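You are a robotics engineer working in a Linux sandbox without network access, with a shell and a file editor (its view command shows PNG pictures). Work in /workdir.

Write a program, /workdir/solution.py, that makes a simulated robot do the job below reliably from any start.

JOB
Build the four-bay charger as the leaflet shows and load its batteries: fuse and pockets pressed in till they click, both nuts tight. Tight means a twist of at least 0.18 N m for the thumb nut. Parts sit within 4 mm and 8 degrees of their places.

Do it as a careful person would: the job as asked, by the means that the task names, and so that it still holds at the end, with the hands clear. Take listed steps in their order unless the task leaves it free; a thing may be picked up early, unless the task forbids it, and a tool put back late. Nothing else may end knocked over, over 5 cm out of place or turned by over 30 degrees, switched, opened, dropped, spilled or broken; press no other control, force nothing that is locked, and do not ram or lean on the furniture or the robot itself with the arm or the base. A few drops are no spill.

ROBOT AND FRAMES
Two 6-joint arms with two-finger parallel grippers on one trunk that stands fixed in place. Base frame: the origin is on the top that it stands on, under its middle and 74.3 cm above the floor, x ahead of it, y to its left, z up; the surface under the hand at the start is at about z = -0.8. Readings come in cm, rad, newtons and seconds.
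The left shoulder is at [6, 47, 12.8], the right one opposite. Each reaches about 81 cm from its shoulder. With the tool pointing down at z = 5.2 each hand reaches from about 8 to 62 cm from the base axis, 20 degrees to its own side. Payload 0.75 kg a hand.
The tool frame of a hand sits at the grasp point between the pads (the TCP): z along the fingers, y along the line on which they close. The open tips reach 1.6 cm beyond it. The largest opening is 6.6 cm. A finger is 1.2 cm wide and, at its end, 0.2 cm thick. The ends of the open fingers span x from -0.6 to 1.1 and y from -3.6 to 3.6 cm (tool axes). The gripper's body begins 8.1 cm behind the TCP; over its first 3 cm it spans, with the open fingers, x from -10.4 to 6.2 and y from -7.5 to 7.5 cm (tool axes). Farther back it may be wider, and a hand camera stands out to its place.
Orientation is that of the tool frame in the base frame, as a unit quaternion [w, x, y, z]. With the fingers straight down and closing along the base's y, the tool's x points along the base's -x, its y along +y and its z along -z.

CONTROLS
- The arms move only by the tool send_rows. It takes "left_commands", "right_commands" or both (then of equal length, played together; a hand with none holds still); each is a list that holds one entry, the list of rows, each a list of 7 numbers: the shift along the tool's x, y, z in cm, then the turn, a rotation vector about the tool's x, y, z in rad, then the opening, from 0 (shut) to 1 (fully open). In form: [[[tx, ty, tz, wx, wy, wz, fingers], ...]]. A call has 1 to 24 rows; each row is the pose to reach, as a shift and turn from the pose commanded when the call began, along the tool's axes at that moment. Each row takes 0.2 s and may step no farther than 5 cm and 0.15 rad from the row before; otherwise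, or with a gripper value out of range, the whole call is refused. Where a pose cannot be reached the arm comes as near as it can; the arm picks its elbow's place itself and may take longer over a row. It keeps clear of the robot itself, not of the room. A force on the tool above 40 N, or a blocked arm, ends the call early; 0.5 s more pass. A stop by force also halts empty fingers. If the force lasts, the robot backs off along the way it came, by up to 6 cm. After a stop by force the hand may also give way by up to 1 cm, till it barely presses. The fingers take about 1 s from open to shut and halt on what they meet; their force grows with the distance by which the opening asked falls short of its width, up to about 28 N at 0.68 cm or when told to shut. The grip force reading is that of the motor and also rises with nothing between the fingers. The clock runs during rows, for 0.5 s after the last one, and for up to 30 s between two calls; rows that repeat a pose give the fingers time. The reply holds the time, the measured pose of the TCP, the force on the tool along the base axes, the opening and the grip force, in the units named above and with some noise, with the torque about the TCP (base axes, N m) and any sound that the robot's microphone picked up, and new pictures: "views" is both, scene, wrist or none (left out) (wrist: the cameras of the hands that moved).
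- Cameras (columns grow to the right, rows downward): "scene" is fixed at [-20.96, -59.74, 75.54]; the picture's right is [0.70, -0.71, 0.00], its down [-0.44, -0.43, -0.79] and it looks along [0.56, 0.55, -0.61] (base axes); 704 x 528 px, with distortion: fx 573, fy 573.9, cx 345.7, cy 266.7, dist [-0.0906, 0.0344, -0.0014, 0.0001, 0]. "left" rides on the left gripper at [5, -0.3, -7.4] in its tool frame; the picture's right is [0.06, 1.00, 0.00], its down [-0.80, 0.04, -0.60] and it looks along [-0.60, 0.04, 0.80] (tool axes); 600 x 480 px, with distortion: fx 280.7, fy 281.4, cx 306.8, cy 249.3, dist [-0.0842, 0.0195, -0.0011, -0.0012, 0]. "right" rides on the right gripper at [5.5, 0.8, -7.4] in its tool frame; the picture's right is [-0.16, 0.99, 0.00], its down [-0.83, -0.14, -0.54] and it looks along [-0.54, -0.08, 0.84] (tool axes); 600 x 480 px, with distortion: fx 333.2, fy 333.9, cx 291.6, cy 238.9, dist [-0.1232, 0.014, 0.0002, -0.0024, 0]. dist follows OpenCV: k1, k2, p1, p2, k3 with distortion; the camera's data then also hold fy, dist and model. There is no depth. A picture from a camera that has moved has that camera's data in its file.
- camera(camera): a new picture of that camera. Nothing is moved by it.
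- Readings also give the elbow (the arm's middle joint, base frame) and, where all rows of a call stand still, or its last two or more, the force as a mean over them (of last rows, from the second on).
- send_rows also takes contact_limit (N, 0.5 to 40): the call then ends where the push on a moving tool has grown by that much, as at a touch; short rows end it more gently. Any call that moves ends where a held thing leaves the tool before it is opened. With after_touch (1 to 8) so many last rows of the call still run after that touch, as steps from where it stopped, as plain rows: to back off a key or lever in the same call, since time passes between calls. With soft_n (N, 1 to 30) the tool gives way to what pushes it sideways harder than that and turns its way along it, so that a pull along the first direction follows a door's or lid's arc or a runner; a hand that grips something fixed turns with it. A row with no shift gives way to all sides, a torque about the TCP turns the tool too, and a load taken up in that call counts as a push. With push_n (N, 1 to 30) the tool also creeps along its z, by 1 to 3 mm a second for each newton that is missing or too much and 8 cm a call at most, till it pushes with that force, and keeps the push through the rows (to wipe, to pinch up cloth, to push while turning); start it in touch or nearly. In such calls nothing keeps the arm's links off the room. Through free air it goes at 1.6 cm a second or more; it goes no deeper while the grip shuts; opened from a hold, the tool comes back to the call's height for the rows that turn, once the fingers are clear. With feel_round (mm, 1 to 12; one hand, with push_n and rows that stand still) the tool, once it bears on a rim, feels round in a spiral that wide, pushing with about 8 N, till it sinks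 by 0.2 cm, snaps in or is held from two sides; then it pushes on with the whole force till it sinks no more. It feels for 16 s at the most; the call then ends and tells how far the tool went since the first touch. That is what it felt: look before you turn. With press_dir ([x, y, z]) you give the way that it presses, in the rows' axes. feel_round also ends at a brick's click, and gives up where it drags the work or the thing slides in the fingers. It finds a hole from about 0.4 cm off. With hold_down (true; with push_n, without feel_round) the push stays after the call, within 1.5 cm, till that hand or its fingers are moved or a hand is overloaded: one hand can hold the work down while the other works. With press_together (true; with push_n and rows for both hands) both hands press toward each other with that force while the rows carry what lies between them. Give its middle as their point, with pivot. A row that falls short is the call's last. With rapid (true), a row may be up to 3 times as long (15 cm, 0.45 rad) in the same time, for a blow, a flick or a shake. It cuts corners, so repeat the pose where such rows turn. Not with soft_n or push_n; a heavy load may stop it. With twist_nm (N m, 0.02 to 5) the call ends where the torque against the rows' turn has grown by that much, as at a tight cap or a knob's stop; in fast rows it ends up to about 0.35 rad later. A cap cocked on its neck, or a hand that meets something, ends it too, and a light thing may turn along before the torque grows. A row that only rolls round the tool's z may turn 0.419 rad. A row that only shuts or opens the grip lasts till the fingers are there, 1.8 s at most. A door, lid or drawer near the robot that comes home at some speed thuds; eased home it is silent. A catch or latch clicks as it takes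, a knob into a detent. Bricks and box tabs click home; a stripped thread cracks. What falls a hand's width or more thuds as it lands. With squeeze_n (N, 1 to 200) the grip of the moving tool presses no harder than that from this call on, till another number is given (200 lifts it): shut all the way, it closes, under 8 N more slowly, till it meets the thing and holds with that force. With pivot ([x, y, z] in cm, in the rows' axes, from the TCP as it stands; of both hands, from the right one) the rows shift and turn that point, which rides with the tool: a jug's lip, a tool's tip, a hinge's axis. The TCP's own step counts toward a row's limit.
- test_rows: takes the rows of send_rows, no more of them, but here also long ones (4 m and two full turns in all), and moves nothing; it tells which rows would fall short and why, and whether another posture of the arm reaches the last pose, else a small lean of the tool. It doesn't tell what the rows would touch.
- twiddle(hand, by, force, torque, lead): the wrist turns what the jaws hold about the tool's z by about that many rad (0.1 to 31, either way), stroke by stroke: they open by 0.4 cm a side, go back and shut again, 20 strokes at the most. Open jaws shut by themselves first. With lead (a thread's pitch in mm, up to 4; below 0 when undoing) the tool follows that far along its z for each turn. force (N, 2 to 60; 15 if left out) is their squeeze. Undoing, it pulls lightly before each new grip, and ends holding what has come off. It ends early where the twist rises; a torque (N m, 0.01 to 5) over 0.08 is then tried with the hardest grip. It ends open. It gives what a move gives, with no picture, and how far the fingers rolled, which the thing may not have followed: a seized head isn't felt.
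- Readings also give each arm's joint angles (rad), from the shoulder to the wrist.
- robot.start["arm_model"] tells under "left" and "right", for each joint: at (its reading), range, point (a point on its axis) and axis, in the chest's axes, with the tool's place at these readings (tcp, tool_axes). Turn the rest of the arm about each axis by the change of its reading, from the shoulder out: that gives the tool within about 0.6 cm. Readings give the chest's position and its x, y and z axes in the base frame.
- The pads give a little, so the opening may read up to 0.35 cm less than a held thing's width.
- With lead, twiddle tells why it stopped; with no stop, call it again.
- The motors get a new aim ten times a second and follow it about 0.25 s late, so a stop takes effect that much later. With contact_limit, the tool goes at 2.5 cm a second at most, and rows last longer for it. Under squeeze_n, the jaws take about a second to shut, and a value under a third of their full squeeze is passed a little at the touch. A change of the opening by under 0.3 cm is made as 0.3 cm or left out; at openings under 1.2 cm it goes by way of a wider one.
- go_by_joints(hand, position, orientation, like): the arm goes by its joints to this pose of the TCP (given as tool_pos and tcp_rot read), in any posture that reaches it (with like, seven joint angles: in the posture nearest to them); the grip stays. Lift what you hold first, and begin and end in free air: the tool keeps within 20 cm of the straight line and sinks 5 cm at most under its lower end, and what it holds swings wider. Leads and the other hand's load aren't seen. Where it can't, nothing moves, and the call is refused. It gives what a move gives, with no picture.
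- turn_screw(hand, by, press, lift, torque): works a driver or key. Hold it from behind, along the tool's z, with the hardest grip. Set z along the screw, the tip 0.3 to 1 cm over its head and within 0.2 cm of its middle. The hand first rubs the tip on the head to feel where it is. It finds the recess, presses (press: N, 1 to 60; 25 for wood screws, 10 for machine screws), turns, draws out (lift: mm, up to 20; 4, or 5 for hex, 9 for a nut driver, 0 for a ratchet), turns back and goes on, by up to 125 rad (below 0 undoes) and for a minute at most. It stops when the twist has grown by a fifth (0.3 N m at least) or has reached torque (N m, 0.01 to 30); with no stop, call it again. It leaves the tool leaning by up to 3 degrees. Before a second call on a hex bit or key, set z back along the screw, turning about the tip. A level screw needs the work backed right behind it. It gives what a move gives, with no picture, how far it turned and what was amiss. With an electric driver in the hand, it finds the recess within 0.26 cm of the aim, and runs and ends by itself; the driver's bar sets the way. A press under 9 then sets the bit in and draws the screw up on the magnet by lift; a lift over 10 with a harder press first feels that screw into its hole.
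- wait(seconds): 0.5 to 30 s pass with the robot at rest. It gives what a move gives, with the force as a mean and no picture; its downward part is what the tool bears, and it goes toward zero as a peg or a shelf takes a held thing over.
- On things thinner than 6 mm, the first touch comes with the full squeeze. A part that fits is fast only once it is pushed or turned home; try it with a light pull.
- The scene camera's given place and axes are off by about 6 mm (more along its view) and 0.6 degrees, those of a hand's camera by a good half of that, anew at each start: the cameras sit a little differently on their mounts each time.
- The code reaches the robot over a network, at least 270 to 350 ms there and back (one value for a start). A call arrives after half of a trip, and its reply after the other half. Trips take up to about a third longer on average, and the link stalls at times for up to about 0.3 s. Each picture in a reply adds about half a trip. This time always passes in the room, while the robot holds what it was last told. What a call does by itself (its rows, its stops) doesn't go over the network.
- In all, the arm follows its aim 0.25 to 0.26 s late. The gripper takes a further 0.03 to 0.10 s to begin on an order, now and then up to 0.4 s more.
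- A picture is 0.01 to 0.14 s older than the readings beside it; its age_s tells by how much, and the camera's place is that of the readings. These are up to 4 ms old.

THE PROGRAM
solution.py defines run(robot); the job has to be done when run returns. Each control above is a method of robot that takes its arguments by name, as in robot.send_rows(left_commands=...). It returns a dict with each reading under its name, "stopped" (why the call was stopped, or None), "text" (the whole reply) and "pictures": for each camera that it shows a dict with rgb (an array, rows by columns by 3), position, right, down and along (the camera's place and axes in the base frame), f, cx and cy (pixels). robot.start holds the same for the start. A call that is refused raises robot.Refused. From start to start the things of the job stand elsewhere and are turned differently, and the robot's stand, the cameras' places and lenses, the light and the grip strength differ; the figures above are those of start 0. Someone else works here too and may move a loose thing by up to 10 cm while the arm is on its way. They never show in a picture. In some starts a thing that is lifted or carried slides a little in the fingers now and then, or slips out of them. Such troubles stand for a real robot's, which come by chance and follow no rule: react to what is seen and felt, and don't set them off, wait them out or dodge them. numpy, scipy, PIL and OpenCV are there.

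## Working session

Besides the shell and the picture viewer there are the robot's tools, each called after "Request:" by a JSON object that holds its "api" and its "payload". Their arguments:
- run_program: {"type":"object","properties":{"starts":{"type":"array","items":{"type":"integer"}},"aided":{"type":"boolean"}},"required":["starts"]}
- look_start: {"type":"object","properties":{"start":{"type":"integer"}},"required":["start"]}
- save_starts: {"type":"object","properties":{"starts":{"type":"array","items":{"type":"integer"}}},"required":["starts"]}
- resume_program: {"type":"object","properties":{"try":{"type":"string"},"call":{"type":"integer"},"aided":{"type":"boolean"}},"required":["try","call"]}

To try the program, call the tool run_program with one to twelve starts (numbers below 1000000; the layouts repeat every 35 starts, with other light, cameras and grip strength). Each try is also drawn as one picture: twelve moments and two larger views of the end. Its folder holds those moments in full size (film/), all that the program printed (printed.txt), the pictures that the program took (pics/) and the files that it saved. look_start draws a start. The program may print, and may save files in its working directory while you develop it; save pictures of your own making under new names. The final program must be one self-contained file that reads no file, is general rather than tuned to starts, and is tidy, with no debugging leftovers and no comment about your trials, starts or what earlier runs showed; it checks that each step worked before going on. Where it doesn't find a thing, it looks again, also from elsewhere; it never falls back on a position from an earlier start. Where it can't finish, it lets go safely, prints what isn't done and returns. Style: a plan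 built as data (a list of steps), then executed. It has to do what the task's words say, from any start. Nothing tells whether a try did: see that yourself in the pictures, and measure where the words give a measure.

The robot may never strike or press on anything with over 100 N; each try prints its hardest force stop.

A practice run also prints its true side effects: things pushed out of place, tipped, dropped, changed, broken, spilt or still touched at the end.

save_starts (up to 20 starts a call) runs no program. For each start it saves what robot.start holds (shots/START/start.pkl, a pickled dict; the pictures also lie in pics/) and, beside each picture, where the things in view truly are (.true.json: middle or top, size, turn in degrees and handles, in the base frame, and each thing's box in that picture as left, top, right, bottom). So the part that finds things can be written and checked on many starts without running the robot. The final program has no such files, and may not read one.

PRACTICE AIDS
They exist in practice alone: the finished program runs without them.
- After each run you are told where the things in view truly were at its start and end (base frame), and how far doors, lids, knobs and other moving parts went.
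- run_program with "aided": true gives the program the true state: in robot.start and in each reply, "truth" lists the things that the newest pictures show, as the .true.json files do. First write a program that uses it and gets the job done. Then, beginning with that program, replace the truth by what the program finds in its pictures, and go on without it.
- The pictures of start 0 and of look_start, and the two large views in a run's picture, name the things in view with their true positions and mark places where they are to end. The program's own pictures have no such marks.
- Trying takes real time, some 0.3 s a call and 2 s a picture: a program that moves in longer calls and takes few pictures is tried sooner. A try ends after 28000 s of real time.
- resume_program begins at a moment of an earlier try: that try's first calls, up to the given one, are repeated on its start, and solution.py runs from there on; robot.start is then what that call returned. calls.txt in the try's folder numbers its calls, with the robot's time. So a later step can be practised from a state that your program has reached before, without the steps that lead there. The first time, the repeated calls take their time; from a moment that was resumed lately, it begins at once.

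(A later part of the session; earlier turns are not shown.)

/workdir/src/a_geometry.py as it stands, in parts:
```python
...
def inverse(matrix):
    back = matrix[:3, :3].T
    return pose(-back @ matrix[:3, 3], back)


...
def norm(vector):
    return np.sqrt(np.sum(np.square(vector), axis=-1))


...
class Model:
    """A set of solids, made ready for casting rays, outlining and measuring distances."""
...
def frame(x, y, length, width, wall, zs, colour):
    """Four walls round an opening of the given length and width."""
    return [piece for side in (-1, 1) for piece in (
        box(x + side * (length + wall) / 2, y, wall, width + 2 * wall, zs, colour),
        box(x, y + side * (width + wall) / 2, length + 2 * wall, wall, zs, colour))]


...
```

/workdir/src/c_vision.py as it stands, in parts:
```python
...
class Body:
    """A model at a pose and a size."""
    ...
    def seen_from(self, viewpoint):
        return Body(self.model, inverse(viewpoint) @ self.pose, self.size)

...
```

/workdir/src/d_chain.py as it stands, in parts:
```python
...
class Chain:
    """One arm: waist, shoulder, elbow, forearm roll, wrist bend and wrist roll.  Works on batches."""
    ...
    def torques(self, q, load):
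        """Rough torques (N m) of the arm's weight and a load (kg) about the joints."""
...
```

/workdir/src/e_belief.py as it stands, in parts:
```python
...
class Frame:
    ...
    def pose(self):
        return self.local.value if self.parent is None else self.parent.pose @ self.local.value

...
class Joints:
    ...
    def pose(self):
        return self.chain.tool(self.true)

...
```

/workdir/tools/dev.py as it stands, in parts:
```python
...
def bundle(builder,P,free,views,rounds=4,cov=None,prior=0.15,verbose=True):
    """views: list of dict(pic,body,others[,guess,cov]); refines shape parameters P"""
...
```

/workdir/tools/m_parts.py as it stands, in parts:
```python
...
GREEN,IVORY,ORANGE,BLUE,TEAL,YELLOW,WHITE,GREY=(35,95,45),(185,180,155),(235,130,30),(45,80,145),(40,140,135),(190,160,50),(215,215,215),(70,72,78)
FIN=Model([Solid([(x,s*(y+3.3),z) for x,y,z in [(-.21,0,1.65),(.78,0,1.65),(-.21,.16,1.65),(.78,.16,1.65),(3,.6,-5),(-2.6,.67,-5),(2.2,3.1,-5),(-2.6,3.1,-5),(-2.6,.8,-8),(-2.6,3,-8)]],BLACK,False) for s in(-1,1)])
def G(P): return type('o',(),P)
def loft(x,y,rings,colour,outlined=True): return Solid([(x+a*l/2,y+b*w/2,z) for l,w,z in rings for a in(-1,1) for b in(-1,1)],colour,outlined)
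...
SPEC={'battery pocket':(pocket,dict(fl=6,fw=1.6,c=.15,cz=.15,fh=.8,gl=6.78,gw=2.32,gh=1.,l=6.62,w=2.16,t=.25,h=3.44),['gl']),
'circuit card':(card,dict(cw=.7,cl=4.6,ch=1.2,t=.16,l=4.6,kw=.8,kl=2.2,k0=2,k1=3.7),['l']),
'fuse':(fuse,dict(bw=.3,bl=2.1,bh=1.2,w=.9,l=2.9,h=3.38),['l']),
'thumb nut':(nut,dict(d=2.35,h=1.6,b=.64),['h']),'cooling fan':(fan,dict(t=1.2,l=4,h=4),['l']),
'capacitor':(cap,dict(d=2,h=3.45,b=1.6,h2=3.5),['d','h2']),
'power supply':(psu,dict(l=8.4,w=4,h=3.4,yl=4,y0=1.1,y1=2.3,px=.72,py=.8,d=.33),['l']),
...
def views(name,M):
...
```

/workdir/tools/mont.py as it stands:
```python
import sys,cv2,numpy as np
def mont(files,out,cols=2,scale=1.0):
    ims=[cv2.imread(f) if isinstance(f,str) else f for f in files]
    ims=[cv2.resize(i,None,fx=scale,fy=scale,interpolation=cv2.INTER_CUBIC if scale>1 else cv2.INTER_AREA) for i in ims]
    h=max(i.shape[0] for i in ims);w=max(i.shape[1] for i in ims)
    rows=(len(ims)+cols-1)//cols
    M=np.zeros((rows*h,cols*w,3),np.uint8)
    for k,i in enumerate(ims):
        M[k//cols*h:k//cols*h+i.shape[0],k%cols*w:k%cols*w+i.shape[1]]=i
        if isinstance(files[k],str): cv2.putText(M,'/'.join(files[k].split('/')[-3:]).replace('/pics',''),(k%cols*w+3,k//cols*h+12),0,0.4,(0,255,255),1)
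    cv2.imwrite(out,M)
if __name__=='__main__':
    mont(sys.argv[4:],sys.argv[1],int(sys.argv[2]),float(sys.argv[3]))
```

View /workdir/tmp/a.png

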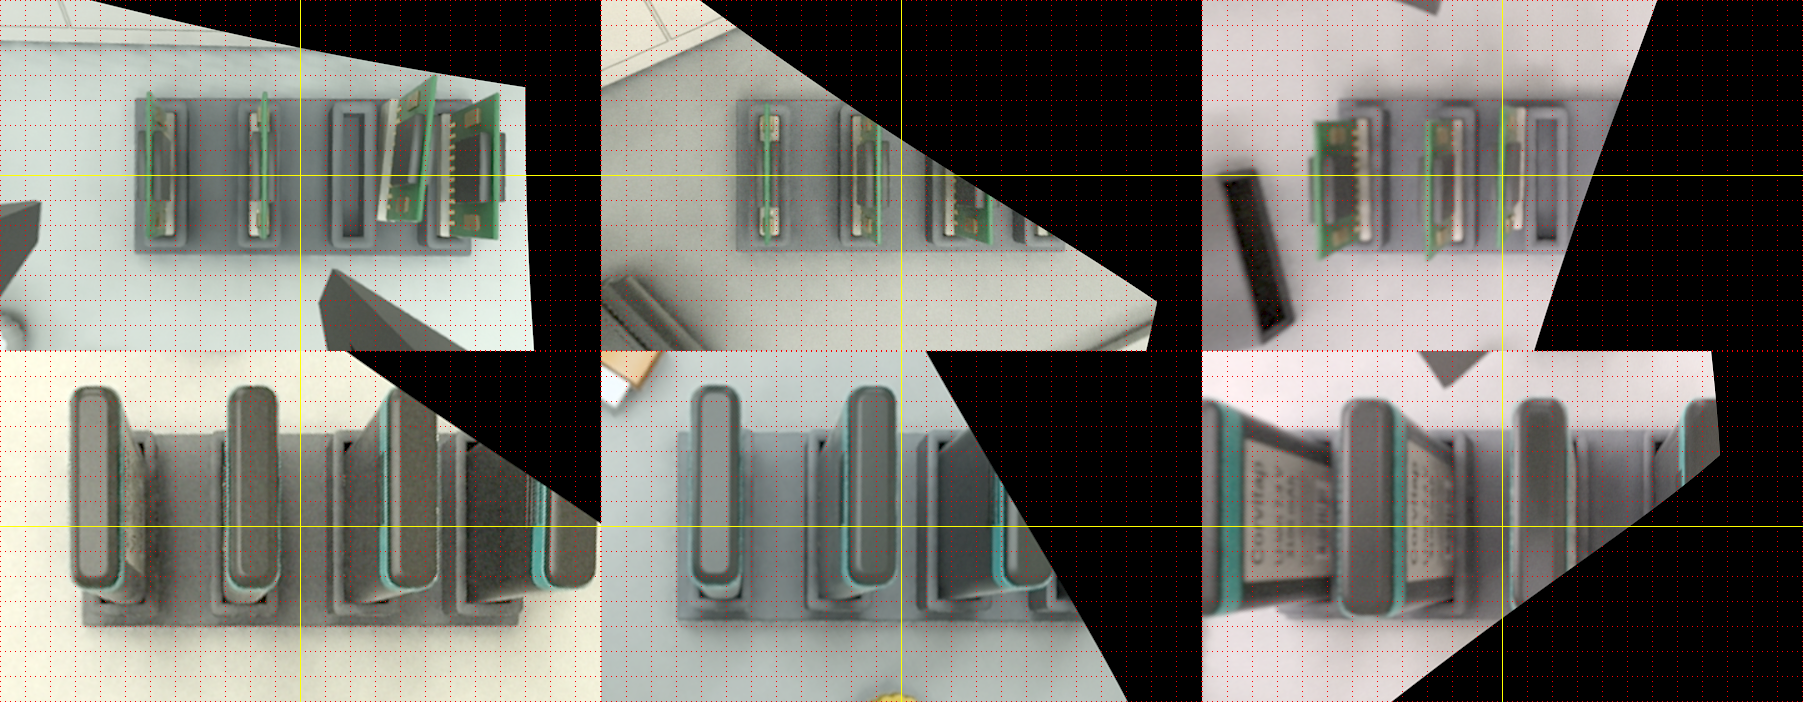

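```bash
cd /workdir && cat > tools/m_rack.py <<'EOF'
from m_parts import *
def rack(P):
    g=G(P);S=[box(0,0,g.L,g.W,(0,g.f),GREY)]
    for k in(-1.5,-.5,.5,1.5):S+=frame(k*g.p,0,g.a,g.b,g.t,(g.f,g.h),GREY)
    return S
ims=[]
for name,P0,turn in(('circuit card',dict(L=13.4,W=6.2,f=.6,p=3.6,a=.86,b=4.76,t=.35,h=1.5),0),('training pack',dict(L=17.4,W=7.6,f=.6,p=4.6,a=1.62,b=6.06,t=.35,h=2.2),90)):
  for dh in(-.3,0,.4):
    P=dict(P0);P['h']+=dh
    V=[];M=Model(SPEC[name][0](SPEC[name][1]))
    for c in C:
        T=[t for t in c['things'] if t['name']==name]
        p=np.array([t['centre'] for t in T]);d=norm(p[:,None]-p[None]);i,j=np.unravel_index(d.argmax(),d.shape)
        m=(p[i]+p[j])/2;a=math.atan2(*(p[j]-p[i])[1::-1])
        body=Body(None,pose([*(m[:2]+c['shift']),c['table']],rot(Z*a)),c['size'])
        for v in c['V']:
            if v['tag']!=name:continue
            oth=[Body(FIN,inverse(v['mount']))]+[Body(M,pose([*(t['centre'][:2]+c['shift']),c['table']+.6*c['size']],rot(Z*t['yaw']*DEG)),c['size']).seen_from(v['cam']) for t in T]
            V.append(dict(pic=v['pic'],body=body.seen_from(v['cam']),others=oth))
    bundle(rack,P,['L','W','a','b','t','h'],V,6,np.diag([.2]*3+[.005]*3+[0])**2,prior=.25,verbose=False);print(np.mean([v['match'] for v in V]))
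def nut2(P):
    g=G(P);return [rod(0,0,g.d,(g.z,1.6),WHITE),rod(0,0,g.c,(0,g.z),WHITE),rod(0,0,g.b,(-.005,1.605),BLACK)]
def pocket2(P):
    g=G(P);return [loft(0,0,[(g.fl-2*g.c,g.fw-2*g.c,0),(g.fl,g.fw,g.cz),(g.fl,g.fw,g.fh)],BLACK),box(0,0,g.l,g.w,(g.fh,g.h),(60,60,60)),box(0,0,g.ml,g.mw,(3,g.h+.005),(8,8,8))]
for name,b,P,free in(('thumb nut',nut2,dict(d=2.35,z=.4,c=1.5,b=.63),'d z b'),('battery pocket',pocket2,dict(fl=6,fw=1.7,c=.2,cz=.2,fh=.8,l=6.74,w=2.28,h=3.43,ml=6.1,mw=1.64),'fl fw c cz fh w h ml mw')):
    V=sorted(views(name,Model(b(P))),key=lambda v:-v['n'])[:30]
    bundle(b,P,free.split(),V,7,np.diag([.2]*3+[.004]*3+[0])**2,prior=.25,verbose=False);print(np.sort([v['match'] for v in V])[::3])
EOF
OMP_NUM_THREADS=1 python tools/m_rack.py
```

```text
L=13.579(11), W=6.312(8), a=0.696(7), b=4.583(8), t=0.456(4), h=1.587(9)
0.7135896418290307
L=13.597(11), W=6.318(8), a=0.689(7), b=4.581(8), t=0.460(4), h=1.598(9)
0.7157263782346899
L=13.601(11), W=6.320(8), a=0.690(7), b=4.582(8), t=0.459(4), h=1.604(9)
0.7168619576864346
L=17.414(17), W=7.680(12), a=1.751(9), b=6.182(11), t=0.336(5), h=2.169(9)
0.7505343835723359
L=17.429(17), W=7.693(12), a=1.755(9), b=6.185(11), t=0.338(5), h=2.180(9)
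0.7542820855312916
L=17.435(17), W=7.687(12), a=1.739(10), b=6.180(11), t=0.339(5), h=2.200(9)
0.7470413839627519
d=2.328(8), z=0.351(16), b=0.630(5)
[0.57 0.74 0.76 0.8  0.85 0.93]
k 0 k 0 k 0 fl=6.039(11), fw=1.764(19), c=0.201(16), cz=0.201(14), fh=0.826(11), w=2.274(15), h=3.436(11), ml=6.345(70), mw=2.192(71)
[0.57 0.66 0.67 0.76 0.77 0.79 0.85]
```

```bash
cd /workdir && cat > tmp/q.py <<'EOF'
import sys;sys.path.insert(0,'/workdir/tools')
from dev import *
A=[];B=[]
for st in (2,4):
    L=pickle.load(open(f'runs/008_start{st}/log.pkl','rb'))
    ch={s:Chain(L[0]['arm_model'][s],np.array([0,0,12.8])) for s in('left','right')}
    for o in L[1:]:
        s=o['cmd'][0];c=ch[s]
        if o['tag']!='dither':continue
        q=np.array(o[s+'_joint angles'])[Chain.MOVING]*c.signs
        A.append(c.torques(q,0));B.append((q-o['qcmd'])*1e3)
A=np.array(A);B=np.array(B)
print(A[::5][:3]);print((A*B).sum(0)/(A*A+1e-9).sum(0))
print(c.low,c.high,c.crook,c.signs,c.shoulder)
for s in range(20):
    st=pickle.load(open(f'shots/{s}/start.pkl','rb'));print(s,st['left_tool_pos'],st['left_tcp_rot'],st['right_tool_pos'],st['right_tcp_rot'],np.round(st['pictures']['scene']['position']),[round(st['pictures'][k]['f']) for k in('left','right')])
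EOF
OMP_NUM_THREADS=1 python tmp/q.py
```

```text
[[ 0.    4.41  3.25 -0.   -0.01  0.  ]
 [ 0.    6.79  3.33  0.   -0.02  0.  ]
 [ 0.    8.17  3.35 -0.   -0.02  0.  ]]
[    0.       2.8      2.53 -1427.38   -47.65     0.  ]
[-3.02 -1.79  0.4  -3.02  0.25 -3.02] [3.02 1.19 3.08 3.02 2.17 3.02] 0.19603556293845048 [1. 1. 1. 1. 1. 1.] [  6.  -47.   12.8]
0 [30.18, 29.0, 32.02] [-0.005, 0.001, 1.0, 0.004] [39.46, -46.97, 20.28] [-0.009, 0.0, 1.0, -0.002] [-21. -60.  76.] [281, 333]
1 [32.66, 26.04, 28.17] [-0.006, 0.001, 1.0, 0.004] [35.21, -3.17, 21.9] [-0.004, -0.003, 1.0, -0.008] [-37. -88. 148.] [312, 310]
2 [35.0, 3.86, 21.51] [-0.004, 0.004, 1.0, 0.008] [33.84, -24.31, 25.11] [-0.008, -0.001, 1.0, -0.005] [-34. 109. 119.] [350, 318]
3 [38.59, 33.31, 27.96] [-0.008, 0.001, 1.0, 0.004] [34.4, -7.53, 22.33] [-0.005, -0.001, 1.0, -0.007] [-14. -76. 101.] [321, 307]
4 [32.26, 14.21, 21.37] [-0.005, 0.003, 1.0, 0.006] [32.59, -13.45, 23.39] [-0.004, -0.002, 1.0, -0.006] [-72.  92. 111.] [313, 311]
5 [29.53, 19.37, 25.86] [-0.004, 0.003, 1.0, 0.004] [33.79, -9.87, 23.66] [-0.004, -0.002, 1.0, -0.006] [-37. -68. 148.] [334, 286]
6 [27.77, 41.8, 30.97] [-0.005, -0.001, 1.0, 0.002] [39.48, -46.89, 20.25] [-0.008, 0.001, 1.0, 0.001] [-25. -36.  97.] [343, 329]
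7 [28.57, 38.9, 27.21] [-0.007, 0.0, 1.0, 0.003] [39.49, -46.95, 20.26] [-0.008, 0.001, 1.0, 0.0] [-21. -48.  90.] [300, 306]
8 [32.23, 14.27, 28.09] [-0.005, 0.003, 1.0, 0.005] [33.11, -12.0, 20.96] [-0.006, -0.003, 1.0, -0.006] [  1. 100.  82.] [351, 330]
9 [32.94, 12.49, 21.38] [-0.005, 0.003, 1.0, 0.007] [32.34, -14.15, 24.1] [-0.005, -0.002, 1.0, -0.006] [-3. 51. 90.] [312, 297]
10 [29.69, 19.25, 28.15] [-0.005, 0.001, 1.0, 0.007] [33.74, -10.12, 25.67] [-0.007, -0.003, 1.0, -0.007] [-32. 111. 132.] [341, 280]
11 [35.82, 21.42, 21.87] [-0.006, 0.002, 1.0, 0.005] [33.06, -12.25, 21.77] [-0.005, -0.002, 1.0, -0.007] [-68. 101. 100.] [294, 320]
12 [31.94, 26.98, 27.91] [-0.006, 0.001, 1.0, 0.004] [35.13, -3.46, 21.95] [-0.005, -0.002, 1.0, -0.008] [ -9. -63. 119.] [298, 350]
13 [33.65, 10.37, 21.38] [-0.005, 0.003, 1.0, 0.007] [32.73, -13.07, 21.4] [-0.004, -0.004, 1.0, -0.007] [  3. -73.  72.] [311, 349]
14 [31.48, 15.92, 22.41] [-0.005, 0.002, 1.0, 0.007] [32.81, -12.81, 22.46] [-0.004, -0.003, 1.0, -0.006] [-9. 45. 93.] [299, 349]
15 [33.96, 9.16, 21.75] [-0.005, 0.004, 1.0, 0.007] [33.73, -24.57, 24.31] [-0.006, -0.002, 1.0, -0.005] [-28. -61. 114.] [277, 335]
16 [36.01, 21.02, 22.07] [-0.006, 0.002, 1.0, 0.005] [27.37, -9.03, 27.57] [-0.005, -0.003, 1.0, -0.005] [-28. -75. 145.] [345, 295]
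17 [32.45, 13.67, 21.61] [-0.005, 0.003, 1.0, 0.006] [31.98, -14.75, 21.61] [-0.004, -0.003, 1.0, -0.006] [  5.  -0. 109.] [350, 314]
18 [36.94, 19.26, 22.34] [-0.006, 0.002, 1.0, 0.005] [33.31, -11.55, 22.27] [-0.006, -0.003, 1.0, -0.005] [-27.  72. 107.] [354, 305]
19 [36.5, 20.18, 21.64] [-0.005, 0.002, 1.0, 0.005] [27.92, -7.47, 26.67] [-0.004, -0.002, 1.0, -0.009] [  8. -64.  80.] [303, 304]
```

```bash
cd /workdir && python tools/mont.py tmp/a.png 4 0.72 $(for s in 1 2 3 4 6 8 9 12 13 15 17 19; do ls shots/$s/pics/*scene.png; done)
```

```text
(no output)
```

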